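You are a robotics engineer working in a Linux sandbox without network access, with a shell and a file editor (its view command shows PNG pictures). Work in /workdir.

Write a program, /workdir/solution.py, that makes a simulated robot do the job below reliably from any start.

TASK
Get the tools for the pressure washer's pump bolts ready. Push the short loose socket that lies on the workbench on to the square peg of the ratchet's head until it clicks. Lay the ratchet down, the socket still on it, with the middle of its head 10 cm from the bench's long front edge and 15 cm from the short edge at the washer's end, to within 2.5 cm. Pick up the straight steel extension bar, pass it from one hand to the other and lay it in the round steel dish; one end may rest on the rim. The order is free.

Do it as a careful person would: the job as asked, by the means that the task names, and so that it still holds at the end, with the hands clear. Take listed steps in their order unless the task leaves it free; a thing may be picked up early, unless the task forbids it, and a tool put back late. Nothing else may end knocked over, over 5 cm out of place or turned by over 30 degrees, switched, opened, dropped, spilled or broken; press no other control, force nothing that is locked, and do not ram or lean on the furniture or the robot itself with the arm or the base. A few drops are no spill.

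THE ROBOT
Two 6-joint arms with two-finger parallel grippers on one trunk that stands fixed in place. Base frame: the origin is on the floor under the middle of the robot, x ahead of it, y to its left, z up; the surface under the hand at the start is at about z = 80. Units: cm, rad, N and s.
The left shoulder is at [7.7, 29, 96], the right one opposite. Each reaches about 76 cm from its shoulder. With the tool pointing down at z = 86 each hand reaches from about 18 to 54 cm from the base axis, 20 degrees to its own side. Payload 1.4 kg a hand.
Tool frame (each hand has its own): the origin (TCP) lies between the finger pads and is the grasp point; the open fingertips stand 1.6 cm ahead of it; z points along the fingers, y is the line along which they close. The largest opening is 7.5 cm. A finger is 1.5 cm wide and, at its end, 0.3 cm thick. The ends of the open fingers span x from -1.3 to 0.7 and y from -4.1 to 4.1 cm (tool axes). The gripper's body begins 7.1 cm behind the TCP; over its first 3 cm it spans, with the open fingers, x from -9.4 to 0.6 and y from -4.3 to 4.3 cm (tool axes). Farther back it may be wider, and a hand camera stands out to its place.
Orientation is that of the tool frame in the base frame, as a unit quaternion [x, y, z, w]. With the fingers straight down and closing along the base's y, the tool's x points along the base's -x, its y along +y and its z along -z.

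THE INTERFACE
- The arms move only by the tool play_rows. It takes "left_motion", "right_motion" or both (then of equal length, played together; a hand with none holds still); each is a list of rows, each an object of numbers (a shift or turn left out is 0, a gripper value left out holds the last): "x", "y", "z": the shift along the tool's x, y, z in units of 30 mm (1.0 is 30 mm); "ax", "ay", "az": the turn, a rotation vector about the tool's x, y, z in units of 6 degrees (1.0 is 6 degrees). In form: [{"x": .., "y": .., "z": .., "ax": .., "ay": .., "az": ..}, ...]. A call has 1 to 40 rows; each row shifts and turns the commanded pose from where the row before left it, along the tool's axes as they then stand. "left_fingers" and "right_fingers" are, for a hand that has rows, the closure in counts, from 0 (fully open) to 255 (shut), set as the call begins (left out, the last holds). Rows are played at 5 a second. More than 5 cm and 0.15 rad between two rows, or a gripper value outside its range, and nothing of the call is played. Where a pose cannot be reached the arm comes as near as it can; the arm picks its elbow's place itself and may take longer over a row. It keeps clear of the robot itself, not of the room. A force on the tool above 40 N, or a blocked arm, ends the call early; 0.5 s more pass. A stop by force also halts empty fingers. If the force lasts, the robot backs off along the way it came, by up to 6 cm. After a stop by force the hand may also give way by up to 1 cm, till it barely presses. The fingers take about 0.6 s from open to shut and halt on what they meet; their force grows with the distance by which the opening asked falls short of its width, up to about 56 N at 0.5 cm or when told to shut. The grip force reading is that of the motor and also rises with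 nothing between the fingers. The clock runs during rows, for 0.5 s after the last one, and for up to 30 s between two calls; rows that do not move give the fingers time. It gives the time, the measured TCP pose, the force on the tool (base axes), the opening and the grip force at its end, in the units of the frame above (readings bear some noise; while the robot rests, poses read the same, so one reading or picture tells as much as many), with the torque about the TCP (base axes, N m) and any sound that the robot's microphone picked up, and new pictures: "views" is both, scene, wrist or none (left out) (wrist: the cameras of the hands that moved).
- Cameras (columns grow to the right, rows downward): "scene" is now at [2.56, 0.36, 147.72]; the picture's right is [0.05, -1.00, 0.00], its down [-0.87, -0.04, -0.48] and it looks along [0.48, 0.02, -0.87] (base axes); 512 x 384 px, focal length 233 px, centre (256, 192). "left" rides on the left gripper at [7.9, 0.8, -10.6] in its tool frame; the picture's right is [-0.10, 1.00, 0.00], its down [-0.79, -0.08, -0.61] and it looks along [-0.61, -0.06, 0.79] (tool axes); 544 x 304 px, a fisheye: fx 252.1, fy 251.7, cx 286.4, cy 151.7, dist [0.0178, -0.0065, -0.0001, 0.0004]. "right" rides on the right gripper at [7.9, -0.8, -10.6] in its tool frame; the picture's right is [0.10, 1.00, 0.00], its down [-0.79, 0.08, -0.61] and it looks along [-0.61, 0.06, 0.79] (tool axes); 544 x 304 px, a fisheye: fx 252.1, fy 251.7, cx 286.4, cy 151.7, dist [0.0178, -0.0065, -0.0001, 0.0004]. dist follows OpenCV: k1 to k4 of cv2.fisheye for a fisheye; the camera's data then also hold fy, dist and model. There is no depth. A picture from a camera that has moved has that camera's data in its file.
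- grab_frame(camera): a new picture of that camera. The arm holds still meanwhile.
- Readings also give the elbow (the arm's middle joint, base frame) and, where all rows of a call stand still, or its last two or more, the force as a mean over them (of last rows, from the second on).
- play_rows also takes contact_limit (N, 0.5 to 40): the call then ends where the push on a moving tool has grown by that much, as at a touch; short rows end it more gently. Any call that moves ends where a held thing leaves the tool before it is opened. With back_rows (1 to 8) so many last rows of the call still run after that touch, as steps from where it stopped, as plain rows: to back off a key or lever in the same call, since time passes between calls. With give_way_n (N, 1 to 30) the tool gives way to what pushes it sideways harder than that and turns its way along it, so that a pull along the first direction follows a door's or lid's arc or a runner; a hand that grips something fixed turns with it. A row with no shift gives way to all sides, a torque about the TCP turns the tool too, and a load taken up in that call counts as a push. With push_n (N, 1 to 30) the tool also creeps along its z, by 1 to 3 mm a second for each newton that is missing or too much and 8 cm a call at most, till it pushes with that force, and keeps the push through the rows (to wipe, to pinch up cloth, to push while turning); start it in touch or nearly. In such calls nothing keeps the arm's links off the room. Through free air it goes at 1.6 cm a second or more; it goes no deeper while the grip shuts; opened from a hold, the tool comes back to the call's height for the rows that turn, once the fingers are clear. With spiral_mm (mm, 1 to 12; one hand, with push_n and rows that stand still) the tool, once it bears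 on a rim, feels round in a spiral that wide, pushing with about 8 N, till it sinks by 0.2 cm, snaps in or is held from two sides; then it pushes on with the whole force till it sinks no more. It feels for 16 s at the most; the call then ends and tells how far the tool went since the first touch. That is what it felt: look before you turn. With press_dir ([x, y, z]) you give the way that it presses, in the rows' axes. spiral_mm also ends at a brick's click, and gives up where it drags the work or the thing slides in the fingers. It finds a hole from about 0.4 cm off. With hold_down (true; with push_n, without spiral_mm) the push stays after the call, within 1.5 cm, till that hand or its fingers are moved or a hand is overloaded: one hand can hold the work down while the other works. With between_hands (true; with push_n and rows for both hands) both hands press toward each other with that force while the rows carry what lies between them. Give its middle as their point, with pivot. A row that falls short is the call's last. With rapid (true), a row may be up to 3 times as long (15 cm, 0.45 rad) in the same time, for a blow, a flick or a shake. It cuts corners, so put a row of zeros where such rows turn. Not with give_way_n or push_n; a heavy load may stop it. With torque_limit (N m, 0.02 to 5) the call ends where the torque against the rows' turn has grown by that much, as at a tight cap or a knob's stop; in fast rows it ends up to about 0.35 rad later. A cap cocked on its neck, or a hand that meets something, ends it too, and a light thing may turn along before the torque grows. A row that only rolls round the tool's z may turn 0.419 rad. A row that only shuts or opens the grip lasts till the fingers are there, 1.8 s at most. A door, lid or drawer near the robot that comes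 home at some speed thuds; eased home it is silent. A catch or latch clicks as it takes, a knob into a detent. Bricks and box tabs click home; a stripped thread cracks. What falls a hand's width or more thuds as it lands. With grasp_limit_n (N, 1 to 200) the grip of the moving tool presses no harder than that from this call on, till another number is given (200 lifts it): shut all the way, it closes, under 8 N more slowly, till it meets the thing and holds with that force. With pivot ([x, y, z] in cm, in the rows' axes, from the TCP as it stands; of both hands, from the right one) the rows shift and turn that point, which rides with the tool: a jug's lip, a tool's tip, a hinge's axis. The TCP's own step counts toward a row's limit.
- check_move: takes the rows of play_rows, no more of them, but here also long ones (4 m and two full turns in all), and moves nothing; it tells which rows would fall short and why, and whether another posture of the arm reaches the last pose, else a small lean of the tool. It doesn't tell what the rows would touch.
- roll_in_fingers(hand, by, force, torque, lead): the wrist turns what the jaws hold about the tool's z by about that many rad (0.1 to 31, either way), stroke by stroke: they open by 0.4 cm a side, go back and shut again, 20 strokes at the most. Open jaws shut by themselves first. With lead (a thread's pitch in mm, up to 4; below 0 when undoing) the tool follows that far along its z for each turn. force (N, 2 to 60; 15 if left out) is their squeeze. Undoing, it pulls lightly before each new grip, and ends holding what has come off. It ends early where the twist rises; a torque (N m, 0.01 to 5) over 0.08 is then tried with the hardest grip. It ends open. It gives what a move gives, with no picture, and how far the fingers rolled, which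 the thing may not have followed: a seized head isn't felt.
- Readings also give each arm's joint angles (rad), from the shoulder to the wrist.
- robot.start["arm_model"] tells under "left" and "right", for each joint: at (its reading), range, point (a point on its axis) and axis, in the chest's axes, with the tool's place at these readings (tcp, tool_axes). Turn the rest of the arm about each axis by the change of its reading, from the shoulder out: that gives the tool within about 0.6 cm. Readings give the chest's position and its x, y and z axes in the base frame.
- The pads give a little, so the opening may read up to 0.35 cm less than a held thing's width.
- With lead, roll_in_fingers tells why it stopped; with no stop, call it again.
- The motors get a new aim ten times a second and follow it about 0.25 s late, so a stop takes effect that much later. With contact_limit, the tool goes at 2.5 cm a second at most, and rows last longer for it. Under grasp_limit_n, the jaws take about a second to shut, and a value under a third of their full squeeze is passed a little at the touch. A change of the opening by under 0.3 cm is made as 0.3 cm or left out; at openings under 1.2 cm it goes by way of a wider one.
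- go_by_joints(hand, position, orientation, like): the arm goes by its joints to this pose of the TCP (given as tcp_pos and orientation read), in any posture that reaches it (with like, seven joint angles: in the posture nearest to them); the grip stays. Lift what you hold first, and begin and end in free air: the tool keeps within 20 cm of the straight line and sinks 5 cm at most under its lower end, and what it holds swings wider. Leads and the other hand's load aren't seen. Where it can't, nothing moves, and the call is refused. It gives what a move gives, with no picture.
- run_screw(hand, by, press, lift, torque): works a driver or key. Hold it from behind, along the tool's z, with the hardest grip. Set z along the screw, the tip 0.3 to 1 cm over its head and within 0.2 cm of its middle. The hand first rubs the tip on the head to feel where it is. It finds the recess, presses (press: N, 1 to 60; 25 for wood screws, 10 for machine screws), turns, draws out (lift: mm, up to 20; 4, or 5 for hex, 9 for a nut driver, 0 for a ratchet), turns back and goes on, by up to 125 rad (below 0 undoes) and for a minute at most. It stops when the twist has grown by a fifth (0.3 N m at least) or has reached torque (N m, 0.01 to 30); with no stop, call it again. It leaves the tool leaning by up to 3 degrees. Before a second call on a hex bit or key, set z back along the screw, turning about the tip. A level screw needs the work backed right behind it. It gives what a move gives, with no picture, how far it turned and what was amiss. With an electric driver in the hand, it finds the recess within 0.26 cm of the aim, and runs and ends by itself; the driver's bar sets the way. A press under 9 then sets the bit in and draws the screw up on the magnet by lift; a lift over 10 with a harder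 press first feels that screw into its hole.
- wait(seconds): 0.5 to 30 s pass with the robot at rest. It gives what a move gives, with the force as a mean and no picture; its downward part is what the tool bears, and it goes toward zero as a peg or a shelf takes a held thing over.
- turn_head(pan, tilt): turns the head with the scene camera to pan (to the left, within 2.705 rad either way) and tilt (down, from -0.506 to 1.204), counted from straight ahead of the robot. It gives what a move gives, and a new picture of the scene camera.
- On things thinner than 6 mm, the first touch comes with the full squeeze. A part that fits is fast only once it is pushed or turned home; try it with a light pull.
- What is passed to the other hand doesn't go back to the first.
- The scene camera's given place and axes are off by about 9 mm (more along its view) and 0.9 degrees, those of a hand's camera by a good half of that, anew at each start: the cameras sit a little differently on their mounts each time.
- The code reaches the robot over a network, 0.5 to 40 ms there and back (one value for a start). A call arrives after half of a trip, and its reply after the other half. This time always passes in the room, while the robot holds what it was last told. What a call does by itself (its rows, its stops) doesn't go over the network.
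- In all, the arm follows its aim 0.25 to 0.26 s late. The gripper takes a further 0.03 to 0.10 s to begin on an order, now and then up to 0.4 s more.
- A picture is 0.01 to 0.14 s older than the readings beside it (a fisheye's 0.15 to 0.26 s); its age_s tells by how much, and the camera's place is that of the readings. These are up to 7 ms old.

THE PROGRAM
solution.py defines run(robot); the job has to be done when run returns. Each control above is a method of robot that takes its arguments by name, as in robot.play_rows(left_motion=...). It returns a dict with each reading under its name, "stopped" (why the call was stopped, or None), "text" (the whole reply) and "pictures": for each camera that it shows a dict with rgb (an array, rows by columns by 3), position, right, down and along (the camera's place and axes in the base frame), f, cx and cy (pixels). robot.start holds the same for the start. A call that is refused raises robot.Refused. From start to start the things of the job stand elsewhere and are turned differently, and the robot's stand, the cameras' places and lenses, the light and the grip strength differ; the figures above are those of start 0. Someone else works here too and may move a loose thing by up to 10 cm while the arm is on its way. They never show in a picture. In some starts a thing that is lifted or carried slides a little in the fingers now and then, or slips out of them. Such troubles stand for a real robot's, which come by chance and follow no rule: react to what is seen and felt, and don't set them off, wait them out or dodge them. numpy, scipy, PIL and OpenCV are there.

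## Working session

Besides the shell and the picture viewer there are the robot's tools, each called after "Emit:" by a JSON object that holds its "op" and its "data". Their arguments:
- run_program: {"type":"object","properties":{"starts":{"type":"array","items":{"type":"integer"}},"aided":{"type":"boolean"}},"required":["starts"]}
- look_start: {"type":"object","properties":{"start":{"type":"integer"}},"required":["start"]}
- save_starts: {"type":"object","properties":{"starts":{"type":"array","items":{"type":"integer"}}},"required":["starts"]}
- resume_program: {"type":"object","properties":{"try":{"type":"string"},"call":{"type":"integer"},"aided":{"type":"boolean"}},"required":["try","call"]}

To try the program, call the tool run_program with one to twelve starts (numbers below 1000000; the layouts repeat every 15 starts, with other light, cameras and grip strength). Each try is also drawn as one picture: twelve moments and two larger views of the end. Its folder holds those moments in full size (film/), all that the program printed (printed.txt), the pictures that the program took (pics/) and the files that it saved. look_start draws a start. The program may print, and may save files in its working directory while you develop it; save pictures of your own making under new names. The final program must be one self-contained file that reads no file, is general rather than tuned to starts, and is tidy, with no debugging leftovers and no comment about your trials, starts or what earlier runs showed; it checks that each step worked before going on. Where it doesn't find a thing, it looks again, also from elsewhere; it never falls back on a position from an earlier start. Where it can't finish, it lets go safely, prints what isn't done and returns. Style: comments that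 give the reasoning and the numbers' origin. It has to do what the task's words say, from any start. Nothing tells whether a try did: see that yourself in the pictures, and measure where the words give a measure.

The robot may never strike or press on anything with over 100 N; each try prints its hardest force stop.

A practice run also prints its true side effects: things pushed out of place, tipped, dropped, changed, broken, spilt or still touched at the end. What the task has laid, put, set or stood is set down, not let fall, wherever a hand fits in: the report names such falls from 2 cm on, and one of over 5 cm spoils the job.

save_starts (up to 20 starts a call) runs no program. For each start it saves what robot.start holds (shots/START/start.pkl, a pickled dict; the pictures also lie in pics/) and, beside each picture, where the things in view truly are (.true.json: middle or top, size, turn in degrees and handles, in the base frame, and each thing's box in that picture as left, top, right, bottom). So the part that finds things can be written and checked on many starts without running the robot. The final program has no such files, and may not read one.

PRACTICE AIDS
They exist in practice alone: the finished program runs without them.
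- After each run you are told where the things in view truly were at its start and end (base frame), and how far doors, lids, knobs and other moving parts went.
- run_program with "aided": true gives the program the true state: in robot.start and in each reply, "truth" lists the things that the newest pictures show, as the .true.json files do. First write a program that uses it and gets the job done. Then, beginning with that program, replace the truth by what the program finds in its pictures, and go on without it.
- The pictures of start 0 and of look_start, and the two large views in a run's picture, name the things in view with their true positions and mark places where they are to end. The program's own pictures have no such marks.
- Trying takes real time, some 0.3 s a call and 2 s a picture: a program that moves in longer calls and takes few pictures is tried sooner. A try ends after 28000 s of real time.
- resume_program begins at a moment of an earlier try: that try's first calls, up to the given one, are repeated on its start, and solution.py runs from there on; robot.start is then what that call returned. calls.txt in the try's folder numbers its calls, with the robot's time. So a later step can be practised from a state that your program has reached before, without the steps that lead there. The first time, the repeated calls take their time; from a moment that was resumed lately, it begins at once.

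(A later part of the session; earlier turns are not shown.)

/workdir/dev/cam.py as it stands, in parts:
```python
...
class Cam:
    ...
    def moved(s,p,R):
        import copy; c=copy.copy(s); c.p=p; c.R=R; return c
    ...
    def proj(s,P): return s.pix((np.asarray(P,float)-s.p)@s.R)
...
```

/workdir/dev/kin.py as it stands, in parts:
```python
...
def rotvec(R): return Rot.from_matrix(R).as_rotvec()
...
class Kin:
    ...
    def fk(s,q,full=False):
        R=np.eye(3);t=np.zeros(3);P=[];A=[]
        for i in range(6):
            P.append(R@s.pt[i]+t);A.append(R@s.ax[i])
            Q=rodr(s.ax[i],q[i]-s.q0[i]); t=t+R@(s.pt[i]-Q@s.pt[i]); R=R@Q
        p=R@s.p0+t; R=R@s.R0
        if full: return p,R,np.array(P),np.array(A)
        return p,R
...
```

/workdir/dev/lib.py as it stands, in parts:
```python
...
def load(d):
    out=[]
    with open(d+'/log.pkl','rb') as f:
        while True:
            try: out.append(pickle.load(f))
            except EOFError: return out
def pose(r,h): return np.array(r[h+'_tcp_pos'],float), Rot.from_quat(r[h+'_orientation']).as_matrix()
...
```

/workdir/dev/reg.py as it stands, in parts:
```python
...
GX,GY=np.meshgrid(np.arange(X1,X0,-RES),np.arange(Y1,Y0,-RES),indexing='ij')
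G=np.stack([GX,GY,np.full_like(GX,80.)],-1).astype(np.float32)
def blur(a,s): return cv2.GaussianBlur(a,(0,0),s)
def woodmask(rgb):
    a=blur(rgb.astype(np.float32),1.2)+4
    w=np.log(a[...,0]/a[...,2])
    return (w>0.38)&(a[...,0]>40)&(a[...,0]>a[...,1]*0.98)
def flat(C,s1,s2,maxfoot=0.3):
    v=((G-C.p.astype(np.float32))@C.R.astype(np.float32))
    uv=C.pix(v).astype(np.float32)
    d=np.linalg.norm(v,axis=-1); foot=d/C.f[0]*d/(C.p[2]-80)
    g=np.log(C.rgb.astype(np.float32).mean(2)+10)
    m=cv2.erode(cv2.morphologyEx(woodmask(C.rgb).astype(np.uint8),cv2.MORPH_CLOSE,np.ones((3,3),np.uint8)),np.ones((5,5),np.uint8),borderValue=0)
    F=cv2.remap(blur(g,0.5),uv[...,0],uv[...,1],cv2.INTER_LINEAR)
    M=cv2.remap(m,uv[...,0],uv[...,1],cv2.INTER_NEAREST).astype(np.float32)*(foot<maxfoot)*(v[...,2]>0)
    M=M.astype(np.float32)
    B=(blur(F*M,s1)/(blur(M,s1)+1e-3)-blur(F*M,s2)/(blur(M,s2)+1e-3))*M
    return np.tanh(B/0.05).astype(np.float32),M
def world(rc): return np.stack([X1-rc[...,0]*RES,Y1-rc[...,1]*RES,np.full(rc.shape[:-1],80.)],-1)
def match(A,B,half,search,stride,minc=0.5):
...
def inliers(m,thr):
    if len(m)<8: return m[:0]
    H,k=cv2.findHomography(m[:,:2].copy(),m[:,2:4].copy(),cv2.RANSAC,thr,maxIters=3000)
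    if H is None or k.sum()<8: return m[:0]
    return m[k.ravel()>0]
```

```bash
cd /workdir; python3 - <<'EOF'
import re
s=open('dev/reg.py').read()
a=s.index('def woodmask'); b=s.index('def flat')
s=s[:a]+'''def woodmask(C):
    a=np.log(blur(C.rgb.astype(np.float32),1.2)+4)
    w=2*a[...,0]-a[...,1]-a[...,2]
    uv=np.round(C.proj(G[160:400:6,200:700:6].reshape(-1,3))).astype(int)
    uv=uv[((uv>=0)&(uv<w.shape[::-1])).all(1)]
    s=w[uv[:,1],uv[:,0]]
    w0=np.median(s[s>np.percentile(s,85)-0.25])
    return (w>w0-0.22)&(a[...,0]>np.log(35))
'''+s[b:]
s=s.replace('woodmask(C.rgb)','woodmask(C)')
s+='''
def hit(p,R,v):
    d=np.einsum('nij,nj->ni',R,v); t=(80-p[:,2])/d[:,2]; X=p+d*t[:,None]
    A=np.zeros((len(p),2,3));A[:,0,0]=A[:,1,1]=1;A[:,:,2]=-d[:,:2]/d[:,2:]
    r=X-p
    Jr=np.cross(r[:,None,:],A)
    return X[:,:2],np.concatenate([A,Jr],2)
def ba(cams,prior,ties,sig,it=8):
    n=len(cams); P=np.array([c.p for c in cams]);R=np.array([c.R for c in cams])
    I,J,Va,Vb,W=[np.concatenate([t[k] for t in ties]) for k in range(5)]
    for _ in range(it):
        xa,Ja=hit(P[I],R[I],Va); xb,Jb=hit(P[J],R[J],Vb)
        e=(xa-xb)*W; w=1/np.sqrt(1+(e**2).sum(1)/4)
        import scipy.sparse as sp
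        D=np.concatenate([Ja,-Jb],2)*(W*w[:,None])[:,:,None]
        col=np.concatenate([I[:,None]*6+np.arange(6),J[:,None]*6+np.arange(6)],1)
        M=sp.csr_matrix((D.ravel(),(np.repeat(np.arange(2*len(I)),12),np.repeat(col,2,0).ravel())),shape=(2*len(I),6*n))
        H=(M.T@M).toarray(); g=M.T@(e*w[:,None]).ravel()
        e0=np.concatenate([np.r_[P[i]-prior[i].p,rotvec(R[i]@prior[i].R.T)] for i in range(n)])
        H+=np.diag(1/sig**2); g+=e0/sig**2
        d=-np.linalg.solve(H,g).reshape(n,6)
        P=P+d[:,:3]; R=Rot.from_rotvec(d[:,3:]).as_matrix()@R
    return [c.moved(P[i],R[i]) for i,c in enumerate(cams)],np.abs(xa-xb)
def tie(i,j,Ca,Cb,m,s):
    return (np.full(len(m),i),np.full(len(m),j),(world(m[:,:2])-Ca.p)@Ca.R,(world(m[:,2:4])-Cb.p)@Cb.R,np.tile([1/s,0.5/s],(len(m),1)))
'''
open('dev/reg.py','w').write(s)
EOF
cat > dev/offba.py <<'EOF'
import sys,time; sys.path.insert(0,'/workdir/dev')
from lib import *; from reg import *
def solve(run):
    L=load('runs/'+run); cams=[Cam(L[3][2]['pictures']['scene'])]; meta=[None]
    S=[t for t in L[0][2]['truth'] if t['name']=='socket'][0]['centre']
    keep=((GX>S[0]-7.0)&(GY<26+S[1])).astype(np.float32)
    def fl(C,*a):
        F,M=flat(C,*a); return F*keep,M*keep
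    for i in range(4,50):
        for c,p in L[i][2]['pictures'].items(): cams.append(Cam(p)); meta.append((c,i,{k:v for k,v in L[i][2].items() if k!='pictures'}))
    prior=list(cams); n=len(cams)
    sig=np.tile([1,1,1,.1,.1,.1],n)*1.0; sig[:6]=[.9,.9,.9,.016,.016,.016]
    for search in (50,15):
        A=fl(cams[0],2,8,.7); ties=[]
        for i in range(1,n):
            m=inliers(match(fl(cams[i],2.5,8,.45),A,28,search,20,.4),3)
            ties.append(tie(i,0,cams[i],cams[0],m,0.1))
        cams,e=ba(cams,prior,ties,sig); print(min(len(t[0]) for t in ties),np.median(e,0)*10)
    t0=ties
    for search in (8,4):
        F=[None]+[fl(c,1.0,5,.25) for c in cams[1:]]; ties=list(t0)
        for i in range(1,n):
            for j in np.random.choice(np.arange(1,n),10,replace=False):
                if j==i: continue
                m=inliers(match(F[i],F[j],16,search,20,.6),1.5)
                ties.append(tie(i,j,cams[i],cams[j],m,0.03))
        cams,e=ba(cams,prior,ties,sig); print(len(e),np.median(e,0)*10)
    pickle.dump((cams,prior,meta,S,{k:v for k,v in L[0][2].items() if k!='pictures'}),open(f'runs/{run}/ba.pkl','wb'))
    print('scene',cams[0].p-prior[0].p,np.degrees(rotvec(cams[0].R@prior[0].R.T)))
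for r in sys.argv[1:]: solve(r)
EOF
time python3 dev/offba.py 004_start0 004_start6 004_start8
cat > /tmp/t.py <<'EOF'
import sys; sys.path.insert(0,'/workdir/dev')
from lib import *; from reg import *
cams,prior,meta,S,st=pickle.load(open('runs/004_start6/ba.pkl','rb'))
for c,p,m in list(zip(cams,prior,meta))[1::2]:
    h=m[0]; t,R=pose(m[2],h); dR=c.R@p.R.T
    tt=c.p+dR@(t-p.p)
    print(h,t,'dTCP',tt-t,'drot base',np.degrees(rotvec(dR)),'tool',np.degrees(R.T@rotvec(dR)),np.array(m[2][h+'_joint angles'])[[0,1,3,4,5,6]])
EOF
python3 /tmp/t.py
```

```text
55 [0.31 0.56]
42 [0.26 0.45]
23939 [0.09 0.17]
17525 [0.11 0.25]
scene [  7.42   0.17 -22.02] [-0.26  0.35  0.5 ]
31 [0.35 0.68]
39 [0.29 0.64]
22886 [0.1  0.19]
18338 [0.11 0.26]
scene [  8.08   0.84 -25.01] [-0.21  0.52  1.11]
34 [0.47 0.64]
43 [0.3  0.44]
20788 [0.08 0.17]
18595 [0.09 0.21]
scene [  7.53   0.95 -18.58] [-0.01 -0.36 -0.63]
left [33.37 25.41 90.71] dTCP [ -0.55 -10.66  -7.15] drot base [ 0.14  1.94 -0.96] tool [ 0.56  2.09 -0.05] [-0.06  0.24  1.9   1.05  1.09 -0.4 ]
left [30.68 19.74 92.12] dTCP [-0.04 -6.89 -8.66] drot base [ 1.24  2.61 -1.84] tool [-0.6   3.13  1.26] [ 0.29  0.28  1.78  1.2   1.4  -0.02]
left [33.74 -3.1  95.62] dTCP [-1.87 -0.13 -9.19] drot base [ 4.03  1.15 -1.66] tool [1.57 3.73 1.99] [ 0.92  0.38  1.49  0.86  1.53 -0.58]
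left [34.98  1.78 98.43] dTCP [ -1.71  -1.36 -10.5 ] drot base [ 3.57  1.74 -1.85] tool [0.55 3.86 2.01] [ 0.8   0.46  1.22  1.22  1.55 -0.34]
left [28.   -4.01 98.32] dTCP [ 3.46  2.1  -9.57] drot base [ 5.01  0.73 -1.28] tool [-3.26  2.93  2.84] [0.99 0.13 1.75 0.7  1.71 0.59]
left [28.49 14.8  97.79] dTCP [ 0.79 -6.76 -9.99] drot base [ 1.32  1.66 -1.34] tool [-0.25  2.49  0.21] [ 0.32  0.11  1.78  1.23  1.06 -0.19]
left [39.05 23.08 96.05] dTCP [-1.69 -6.32 -9.29] drot base [ 2.17  3.69 -1.72] tool [-2.08  3.38  2.36] [0.2  0.11 1.78 0.93 1.64 0.35]
left [39.51 14.33 98.08] dTCP [ -2.26  -2.93 -10.47] drot base [ 2.58  3.3  -1.88] tool [-2.92  2.88  2.05] [0.37 0.35 1.4  1.21 1.57 0.58]
left [35.28 21.52 96.76] dTCP [ -0.97  -7.01 -10.11] drot base [ 1.69  3.17 -1.77] tool [-0.87  3.53  1.67] [0.25 0.2  1.65 1.2  1.52 0.05]
left [41.38 19.38 97.38] dTCP [-5.48 -9.34 -9.61] drot base [ 1.43  2.8  -1.56] tool [3.13 1.4  0.77] [ 0.28  0.16  1.68  1.    1.3  -1.19]
left [33.66 19.74 92.12] dTCP [-0.24 -5.94 -8.5 ] drot base [ 1.54  2.98 -1.48] tool [-2.48  2.64  0.57] [0.1  0.08 2.03 0.84 1.24 0.5 ]
right [28.18  3.26 91.72] dTCP [-1.62  4.79 -6.97] drot base [ 0.83 -1.91  1.95] tool [ 1.08 -0.84 -2.51] [ 0.97  0.3   1.73  0.74  1.39 -0.66]
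right [ 28.43 -16.41  97.31] dTCP [ 2.6   9.49 -9.42] drot base [ 0.59 -2.26  2.26] tool [-0.62 -2.28 -2.22] [ 0.53 -0.1   1.94  1.06  1.62  0.29]
right [37.6   1.94 91.69] dTCP [-2.67  3.59 -8.33] drot base [ 0.84 -2.6   1.76] tool [-0.11 -1.57 -2.84] [0.57 0.85 0.99 1.27 1.06 0.48]
right [27.13  9.32 95.56] dTCP [ 2.15  1.19 -8.86] drot base [ 0.17 -1.3   2.03] tool [ 0.11 -1.4  -1.96] [1.15 0.63 1.09 1.18 1.85 0.35]
right [ 26.59 -15.63  95.02] dTCP [ 2.06 11.31 -7.91] drot base [ 0.58 -2.59  1.94] tool [ 0.52 -1.92 -2.62] [ 0.49 -0.21  2.14  0.9   1.33 -0.24]
right [25.75 11.   91.45] dTCP [-0.57  1.43 -7.88] drot base [ 0.71 -1.34  2.02] tool [ 0.95 -0.84 -2.19] [ 1.16  0.68  1.16  1.07  1.57 -0.46]
right [27.08  4.69 90.26] dTCP [ 2.18  1.3  -7.87] drot base [ 0.41 -2.24  1.69] tool [-0.39 -1.73 -2.21] [0.86 0.49 1.55 0.94 1.37 0.92]
right [32.58 -6.24 91.02] dTCP [-0.6   3.66 -8.8 ] drot base [ 0.89 -2.43  1.95] tool [-1.39 -1.78 -2.33] [0.53 0.56 1.46 1.28 1.37 1.  ]
right [38.94 14.72 90.32] dTCP [-1.28 -1.75 -6.05] drot base [-0.17 -2.29  1.69] tool [-0.52 -1.27 -2.5 ] [0.86 0.73 1.23 0.59 1.52 0.84]
right [40.63 -3.95 90.59] dTCP [-2.47  2.22 -7.5 ] drot base [ 0.37 -1.69  2.09] tool [-1.36 -1.39 -1.89] [0.61 0.71 1.14 1.25 1.7  1.07]
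right [ 35.93 -15.26  92.92] dTCP [-1.55  8.69 -9.22] drot base [ 0.78 -3.14  1.88] tool [-0.8  -2.17 -2.93] [0.22 0.5  1.5  1.28 1.19 0.43]
real	6m27.809s
user	6m11.285s
sys	0m11.194s
```

```bash
cd /workdir; python3 - <<'EOF'
s=open('dev/reg.py').read()
s=s.replace('''        e=(xa-xb)*W; w=1/np.sqrt(1+(e**2).sum(1)/4)
''','''        hh=P[I,2]+P[J,2]-160; k=(h0/hh)[:,None]
        Ja[:,:,2]-=(xa-xb)/hh[:,None]; Jb[:,:,2]+=(xa-xb)/hh[:,None]
        Ja*=k[:,:,None]; Jb*=k[:,:,None]
        e=(xa-xb)*W*k; w=1/np.sqrt(1+(e**2).sum(1)/4)
''')
s=s.replace('''    for _ in range(it):
        xa''','''    h0=P[I,2]+P[J,2]-160
    for _ in range(it):
        xa''')
open('dev/reg.py','w').write(s)
s=open('dev/offba.py').read()
s=s.replace("pickle.dump((cams","pickle.dump(ties,open(f'runs/{run}/ties.pkl','wb'))\n    pickle.dump((cams").replace("for search in (8,4)","for search in (5,)").replace(",10,replace",",8,replace")
open('dev/offba.py','w').write(s)
EOF
export OMP_NUM_THREADS=1 OPENBLAS_NUM_THREADS=1
time (python3 dev/offba.py 004_start0  004_start8 & python3 dev/offba.py 004_start6; wait); python3 /tmp/t.py | cut -c1-130
```

```text
31 [0.38 0.73]
40 [0.32 0.65]
21206 [0.13 0.28]
scene [-0.53 -1.49  0.35] [-0.21  0.56  0.7 ]
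55 [0.33 0.6 ]
67 [0.29 0.45]
20763 [0.13 0.25]
scene [ 0.07  0.32 -0.36] [-0.32  0.3  -0.5 ]
34 [0.51 0.7 ]
58 [0.32 0.44]
17246 [0.11 0.23]
scene [0.18 0.38 0.92] [-0.09 -0.42 -1.32]
left [33.37 25.41 90.71] dTCP [-0.21 -0.31 -0.18] drot base [ 0.08  2.18 -1.44] tool [0.76 2.48 0.26] [-0.06  0.24  1.9   1.05  1.
left [30.68 19.74 92.12] dTCP [-0.05  0.23  0.08] drot base [ 1.14  2.5  -2.3 ] tool [-0.59  3.07  1.75] [ 0.29  0.28  1.78  1.2  
left [33.74 -3.1  95.62] dTCP [ 0.87  1.1  -0.83] drot base [ 4.    1.1  -2.03] tool [1.66 3.62 2.35] [ 0.92  0.38  1.49  0.86  1.
left [34.98  1.78 98.43] dTCP [ 0.58  1.01 -0.44] drot base [ 3.62  1.72 -2.25] tool [0.6  3.87 2.4 ] [ 0.8   0.46  1.22  1.22  1.
left [28.   -4.01 98.32] dTCP [ 0.66  1.78 -1.31] drot base [ 4.96  0.81 -1.76] tool [-2.95  3.08  3.19] [0.99 0.13 1.75 0.7  1.71
left [28.49 14.8  97.79] dTCP [ 0.11  0.28 -0.44] drot base [ 1.37  1.75 -1.74] tool [-0.21  2.76  0.51] [ 0.32  0.11  1.78  1.23 
left [39.05 23.08 96.05] dTCP [-0.97  0.01 -0.52] drot base [ 2.26  3.82 -2.12] tool [-2.06  3.5   2.77] [0.2  0.11 1.78 0.93 1.64
left [39.51 14.33 98.08] dTCP [-0.8   0.45 -0.3 ] drot base [ 2.61  3.33 -2.31] tool [-2.89  2.95  2.47] [0.37 0.35 1.4  1.21 1.57
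left [35.28 21.52 96.76] dTCP [-0.51  0.2  -0.18] drot base [ 1.68  3.2  -2.2 ] tool [-0.81  3.58  2.1 ] [0.25 0.2  1.65 1.2  1.52
left [41.38 19.38 97.38] dTCP [-0.05 -0.16 -0.68] drot base [ 1.43  2.78 -1.98] tool [3.25 1.32 1.17] [ 0.28  0.16  1.68  1.    1.
left [33.66 19.74 92.12] dTCP [-0.78 -0.07 -0.54] drot base [ 1.52  2.95 -1.91] tool [-2.45  2.78  0.99] [0.1  0.08 2.03 0.84 1.24
right [28.18  3.26 91.72] dTCP [-0.45 -0.22 -0.31] drot base [ 0.77 -1.88  1.5 ] tool [ 1.22 -0.74 -2.09] [ 0.97  0.3   1.73  0.74
right [ 28.43 -16.41  97.31] dTCP [-0.35  0.21 -0.11] drot base [ 0.54 -2.12  1.82] tool [-0.49 -2.15 -1.8 ] [ 0.53 -0.1   1.94  1
right [37.6   1.94 91.69] dTCP [-0.55 -0.18 -0.42] drot base [ 0.85 -2.59  1.34] tool [-0.2  -1.75 -2.47] [0.57 0.85 0.99 1.27 1.0
right [27.13  9.32 95.56] dTCP [-0.67 -0.04 -0.67] drot base [ 0.27 -1.22  1.7 ] tool [ 0.1  -1.36 -1.62] [1.15 0.63 1.09 1.18 1.8
right [ 26.59 -15.63  95.02] dTCP [-0.31  0.06 -0.  ] drot base [ 0.76 -2.62  1.68] tool [ 0.51 -2.11 -2.36] [ 0.49 -0.21  2.14  0
right [25.75 11.   91.45] dTCP [-0.59 -0.18 -0.65] drot base [ 0.72 -1.24  1.57] tool [ 0.94 -0.81 -1.73] [ 1.16  0.68  1.16  1.07
right [27.08  4.69 90.26] dTCP [-0.37 -0.21 -0.43] drot base [ 0.44 -2.14  1.31] tool [-0.44 -1.73 -1.81] [0.86 0.49 1.55 0.94 1.3
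right [32.58 -6.24 91.02] dTCP [-0.24 -0.03 -0.41] drot base [ 0.86 -2.48  1.52] tool [-1.49 -1.83 -1.91] [0.53 0.56 1.46 1.28 1.3
right [38.94 14.72 90.32] dTCP [-0.64 -0.47 -0.35] drot base [-0.18 -2.2   1.29] tool [-0.38 -1.37 -2.13] [0.86 0.73 1.23 0.59 1.5
right [40.63 -3.95 90.59] dTCP [-0.57  0.07 -0.27] drot base [ 0.36 -1.65  1.68] tool [-1.28 -1.35 -1.48] [0.61 0.71 1.14 1.25 1.7
right [ 35.93 -15.26  92.92] dTCP [-0.22 -0.03 -0.33] drot base [ 0.7  -3.17  1.45] tool [-0.86 -2.34 -2.54] [0.22 0.5  1.5  1.28 
real	3m0.030s
user	4m25.772s
sys	0m8.554s
```

```bash
cd /workdir; cat > /tmp/t.py <<'EOF'
import sys; sys.path.insert(0,'/workdir/dev')
from lib import *; from reg import *
for run in ('004_start0','004_start6','004_start8'):
  cams,prior,meta,S,st=pickle.load(open(f'runs/{run}/ba.pkl','rb'))
  for model in ('off','off+flex','off+flex+gain','off+flex+lash'):
    A=[];y=[];H=[]
    for c,p,m in list(zip(cams,prior,meta))[1:]:
        h=m[0];K=Kin(st,h);q=np.array(m[2][h+'_joint angles'])[[0,1,3,4,5,6]]
        t,R,P,Ax=K.fk(q,True)
        J=np.vstack([np.cross(Ax,p.p-P).T,Ax.T])
        Jc=np.block([[R,np.zeros((3,3))],[np.zeros((3,3)),R]])
        # gravity torque
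        com=[(P[1]+P[2])/2,(P[2]+P[3])/2,P[4],t+R@[-3,0,-11]];ms=[1.4,1.0,.5,.9];own=[1,2,3,5]
        tau=np.array([sum(mm*np.cross(cc-P[i],[0,0,-9.81])@Ax[i]/100 for cc,mm,o in zip(com,ms,own) if o>=i) for i in range(6)])
        blk=[J*0.03,Jc*[.4,.4,.4,.01,.01,.01],J*tau*0.01*('flex' in model),J*(q-K.q0)*0.02*('gain' in model),J*np.tanh(tau/0.1)*0.02*('lash' in model)]
        B=np.hstack(blk);Z=B*0
        g=np.zeros((6,4));g[0,0]=g[1,1]=1;g[:3,2]=np.cross([0,0,1],p.p-[40,0,80])*.02;g[5,2]=.02;g[:3,3]=(p.p-[40,0,80])*.02
        A.append(np.hstack([B,Z,g] if h=='left' else [Z,B,g])); y.append(np.r_[c.p-p.p,rotvec(c.R@p.R.T)])
    A=np.array(A);y=np.array(y);w=1/np.array([.05,.05,.05,.002,.002,.002])
    M=(A*w[:,None]).reshape(-1,A.shape[2]);x=np.linalg.solve(M.T@M+np.eye(M.shape[1]),M.T@(y*w).ravel())
    r=y-A@x
    print(run,model,'rms mm/deg',r[:,:3].std(0)*10,np.degrees(r[:,3:].std(0)),'gauge',x[-4:]*[1,1,1.15,2])
    if model=='off+flex' or model=='off':
        for k in (0,30): print('    off',np.degrees(x[k:k+6]*.03),'cam',x[k+6:k+12]*[4,4,4,.57,.57,.57],'flex',x[k+12:k+18]*.57)
EOF
python3 /tmp/t.py
```

```text
004_start0 off rms mm/deg [0.81 0.67 1.01] [0.24 0.15 0.18] gauge [-0.17  0.13 -0.25 -0.55]
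    off [-0.    0.61 -0.01  0.33  0.61 -1.13] cam [-5.33 -3.63  0.57 -0.15  0.19  0.23] flex [0. 0. 0. 0. 0. 0.]
    off [-0.86  0.11  0.26  0.53 -0.93  2.45] cam [-0.06  1.47 -7.58 -0.19  0.43  0.22] flex [0. 0. 0. 0. 0. 0.]
004_start0 off+flex rms mm/deg [0.74 0.57 0.9 ] [0.19 0.12 0.18] gauge [-0.08  0.15 -0.24 -0.38]
    off [ 0.13 -0.13 -2.53  0.39  0.69 -0.99] cam [-5.63 -3.48  1.92 -0.1   0.23  0.22] flex [ 0.    0.06  0.52  0.1  -0.43  0.49]
    off [-0.81 -0.51  0.21  0.4  -0.95  2.52] cam [-0.17  1.45 -6.51 -0.19  0.51  0.23] flex [0.   0.05 0.04 0.43 0.65 0.41]
004_start0 off+flex+gain rms mm/deg [0.67 0.56 0.89] [0.18 0.13 0.15] gauge [-0.04  0.01 -0.37 -0.23]
004_start0 off+flex+lash rms mm/deg [0.72 0.57 0.9 ] [0.19 0.11 0.17] gauge [-0.07  0.15 -0.23 -0.38]
004_start6 off rms mm/deg [0.87 0.86 1.01] [0.29 0.21 0.21] gauge [-0.15 -1.95 -2.16 -2.08]
    off [-2.48  0.18  0.45  3.58  0.19 -2.53] cam [ 2.85  4.27 -4.62 -0.48 -0.48  0.13] flex [0. 0. 0. 0. 0. 0.]
    off [ 2.27  0.84 -0.63 -1.52  0.38 -1.44] cam [ 2.65  0.89 -3.22 -0.04 -0.49 -0.3 ] flex [0. 0. 0. 0. 0. 0.]
004_start6 off+flex rms mm/deg [0.75 0.81 1.  ] [0.24 0.15 0.2 ] gauge [-0.06 -1.89 -2.05 -1.93]
    off [-2.32 -0.04  0.21  3.52  0.28 -2.48] cam [ 2.93  4.25 -3.32 -0.37 -0.46  0.12] flex [0.   0.02 0.02 0.74 0.14 0.1 ]
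    off [ 2.3  -0.32 -2.06 -1.52  0.47 -1.31] cam [ 2.3   0.92 -1.3  -0.07 -0.43 -0.26] flex [ 0.    0.09  0.32  0.42 -0.06  0.7 ]
004_start6 off+flex+gain rms mm/deg [0.67 0.69 0.91] [0.23 0.15 0.19] gauge [-0.12 -1.9  -2.06 -2.28]
004_start6 off+flex+lash rms mm/deg [0.76 0.83 1.  ] [0.23 0.13 0.2 ] gauge [-0.04 -1.88 -2.05 -1.92]
004_start8 off rms mm/deg [0.87 0.84 1.  ] [0.23 0.14 0.16] gauge [-1.1   0.16 -0.84 -0.23]
    off [ 0.19  0.56 -0.76 -2.54  0.3  -0.17] cam [-1.83  2.84 -6.95  0.02 -0.31 -0.05] flex [0. 0. 0. 0. 0. 0.]
    off [-0.51  0.69 -0.98 -1.53  0.14 -4.13] cam [-1.83 -0.76  2.47 -0.13 -0.68 -0.43] flex [0. 0. 0. 0. 0. 0.]
004_start8 off+flex rms mm/deg [0.78 0.81 0.89] [0.18 0.12 0.16] gauge [-0.96  0.2  -0.76 -0.04]
    off [ 0.36 -0.42 -2.58 -2.56  0.36 -0.08] cam [-2.07  3.03 -5.63  0.07 -0.25 -0.07] flex [ 0.    0.08  0.4   0.13 -0.11 -0.06]
    off [-0.43 -0.44 -0.68 -1.69  0.19 -3.97] cam [-2.1  -0.88  3.73 -0.13 -0.68 -0.4 ] flex [ 0.    0.08  0.01  0.35 -0.01  0.37]
004_start8 off+flex+gain rms mm/deg [0.61 0.77 0.85] [0.18 0.1  0.15] gauge [-1.08  0.2  -0.76 -0.36]
004_start8 off+flex+lash rms mm/deg [0.75 0.82 0.9 ] [0.18 0.1  0.16] gauge [-0.96  0.2  -0.76 -0.05]
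```

```bash
cd /workdir; cat > /tmp/t.py <<'EOF'
import sys; sys.path.insert(0,'/workdir/dev')
from lib import *; from reg import *
from PIL import Image
rows=[]
for run in ('004_start0','004_start6','004_start8'):
    L=load('runs/'+run); row=[]
    for h in ('left','right'):
        ims=[r['pictures'][h]['rgb'] for n,k,r in L[4:50] if h in r.get('pictures',{})]
        m=np.median(np.array(ims[:7]),0).astype(np.uint8)
        row.append(cv2.resize(m[95:215,160:410][::-1,::-1],None,fx=3,fy=3,interpolation=cv2.INTER_CUBIC))
    rows.append(np.hstack(row))
Image.fromarray(np.vstack(rows)).save('/tmp/m0.png')
EOF
python3 /tmp/t.py
```

```text
(no output)
```

View /tmp/m0.png

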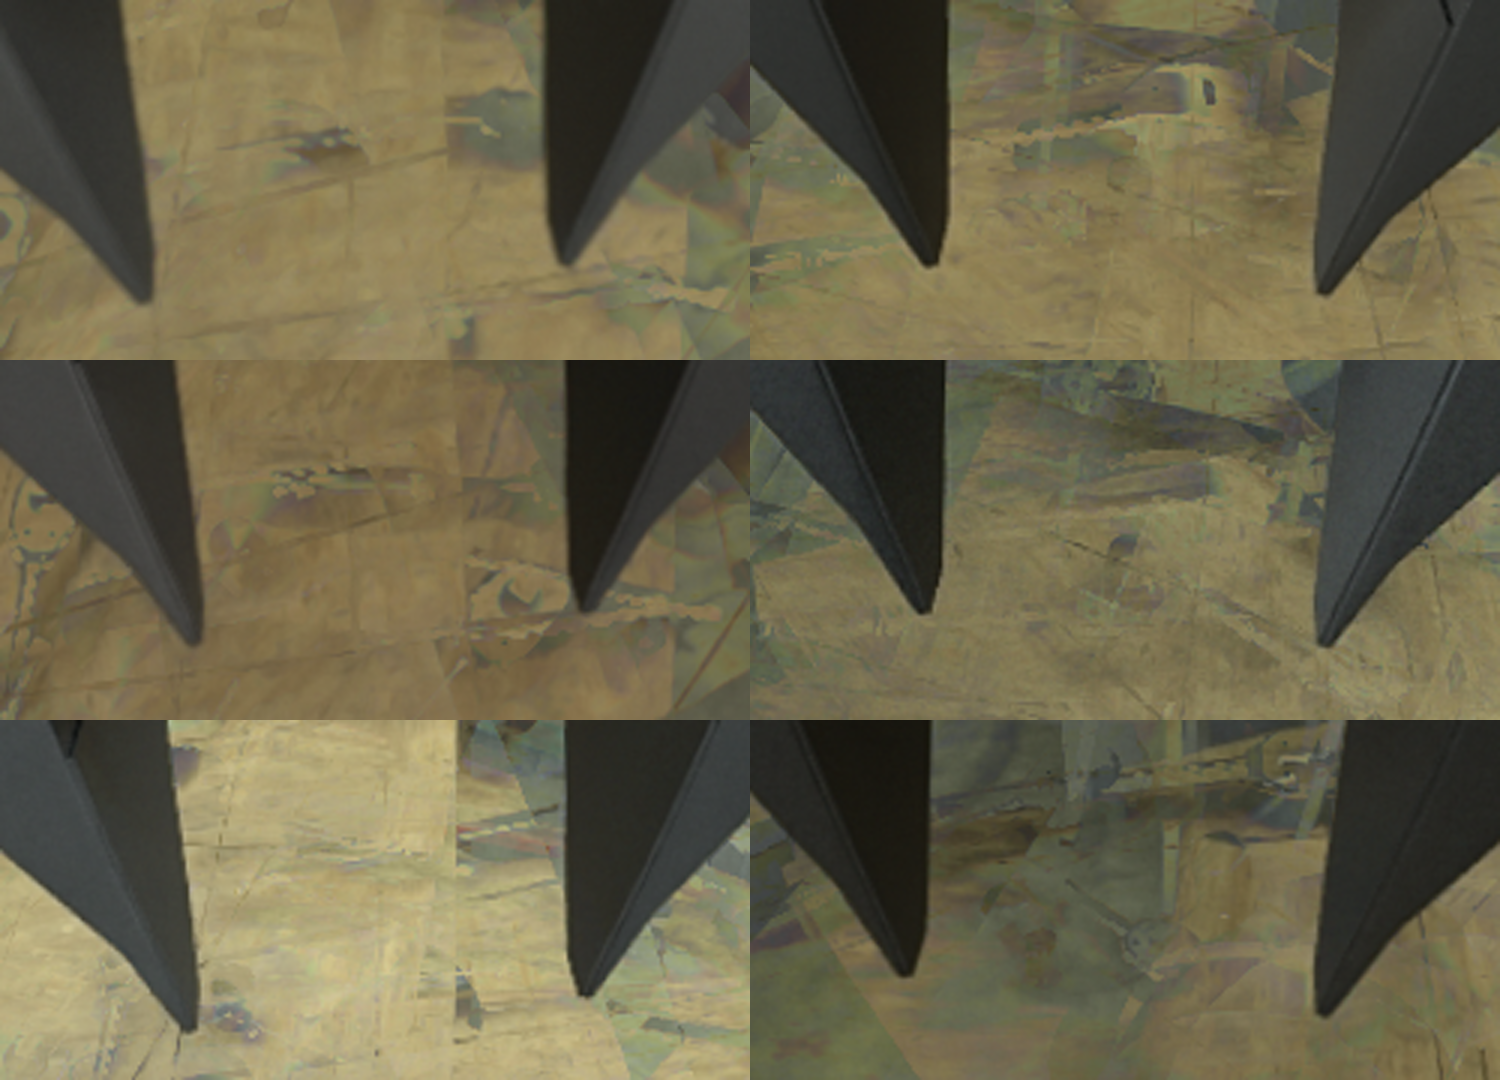

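```bash
cd /workdir; cat > /tmp/t.py <<'EOF'
import sys; sys.path.insert(0,'/workdir/dev')
from lib import *; from reg import *
from scipy.optimize import least_squares
def tips(img,C,p,R,gap=7.5):
    out=[]
    for s in (1,-1):
        P=np.array([0.55,s*(gap/2+0.12),1.6])
        u=C.proj(p+R@P); root=C.proj(p+R@(P+[-.3,s*0.6,-3.5])); d=(u-root)/np.linalg.norm(u-root)
        x0,y0=np.round(u).astype(int)-36
        w=cv2.resize(img[y0:y0+72,x0:x0+72].astype(np.float32),None,fx=4,fy=4,interpolation=cv2.INTER_CUBIC)
        yy,xx=np.mgrid[:288,:288]; X=np.stack([(xx+.5)/4-.5+x0,(yy+.5)/4-.5+y0],-1); t=(X-u)@d
        lo=np.percentile(w[t<-15],12); hi=np.median(w[t>5])
        n,lab=cv2.connectedComponents((w<(lo+hi)/2).astype(np.uint8))
        k=np.bincount(lab[(t<-18)&(lab>0)]).argmax(); m=lab==k
        e=t[m].max(); c=X[m&(t>e-3)].mean(0); out.append(c+d*(e-(c-u)@d))
    return np.array(out)
if __name__=='__main__':
  for run in ('004_start0','004_start6','004_start8'):
    L=load('runs/'+run)
    for h in ('left','right'):
        rs=[r for n,k,r in L[4:50] if h in r.get('pictures',{})]
        C=Cam(rs[0]['pictures'][h]);p,R=pose(rs[0],h)
        pc=np.mean([pose(r,h)[1].T@(Cam(r['pictures'][h]).p-pose(r,h)[0]) for r in rs],0)
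        Rc=Rot.from_matrix([pose(r,h)[1].T@Cam(r['pictures'][h]).R for r in rs]).mean().as_matrix()
        C=C.moved(pc,Rc)
        T=[tips(np.percentile([r['pictures'][h]['rgb'][...,0] for r in rs[a:a+6]],70,0),C,np.zeros(3),np.eye(3)) for a in (0,6,12)]
        T0=np.mean(T,0)
        sol=least_squares(lambda x:(C.proj(np.array([[0,3.87,0],[0,-3.87,0]])+x)-T0).ravel(),[.5,0,1.6])
        print(run,h,pc,np.degrees(rotvec(Rc)),np.std(T,0).ravel(),'tip',sol.x,sol.fun)
        if h=='left':
          for n,k,r in L[56:]:
            g=r[h+'_finger_gap']
            if g>2:
                t=tips(r['pictures'][h]['rgb'][...,0],C,np.zeros(3),np.eye(3),g); P=C.p+C.ray(t)*((sol.x[2]-C.p[2])/C.ray(t)[:,2:]); print('   ',g,round((P[0,1]-P[1,1]-g)/2,2),P.mean(0),end='')
          print()
EOF
python3 /tmp/t.py
```

```text
004_start0 left [  7.93   0.76 -10.61] [-28.43 -31.37  91.82] [0.14 0.13 0.09 0.19] tip [0.98 0.29 1.28] [ 0.03  0.43 -0.05 -0.44]
    7.5 0.14 [0.9  0.29 1.28]    5.7 0.14 [0.94 0.27 1.28]    4.0 0.13 [0.95 0.28 1.28]    2.2 0.14 [0.97 0.29 1.28]
004_start0 right [  7.95  -0.79 -10.63] [-30.57 -27.74  81.12] [0.11 0.   0.09 0.19] tip [ 0.39 -0.17  2.19] [-0.04  0.43  0.03 -0.42]
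004_start6 left [  7.96   0.75 -10.62] [-28.44 -31.31  91.7 ] [0.12 0.16 0.17 0.28] tip [ 0.28 -0.48  2.05] [ 0.    0.06 -0.01 -0.06]
    7.5 0.12 [ 0.18 -0.5   2.05]    5.7 0.12 [ 0.19 -0.49  2.05]    4.0 0.13 [ 0.2  -0.49  2.05]    2.2 0.15 [ 0.22 -0.5   2.05]
004_start6 right [  7.96  -0.79 -10.63] [-30.58 -27.65  81.07] [0.07 0.09 0.04 0.06] tip [ 0.41 -0.08  1.81] [ 0.01 -0.14 -0.01  0.13]
004_start8 left [  7.99   0.79 -10.63] [-28.5  -31.33  91.72] [0.03 0.04 0.06 0.05] tip [ 0.8  -0.33  2.18] [ 0.01  0.2  -0.02 -0.2 ]
    7.5 0.1 [ 0.82 -0.33  2.18]    5.7 0.1 [ 0.83 -0.33  2.18]    4.0 -0.28 [ 1.43 -0.69  2.18]    2.2 0.18 [ 1.37 -0.27  2.18]
004_start8 right [  7.97  -0.77 -10.62] [-30.59 -27.71  81.03] [0.06 0.04 0.04 0.14] tip [0.86 0.07 1.31] [ 0.08 -0.77 -0.05  0.74]
```

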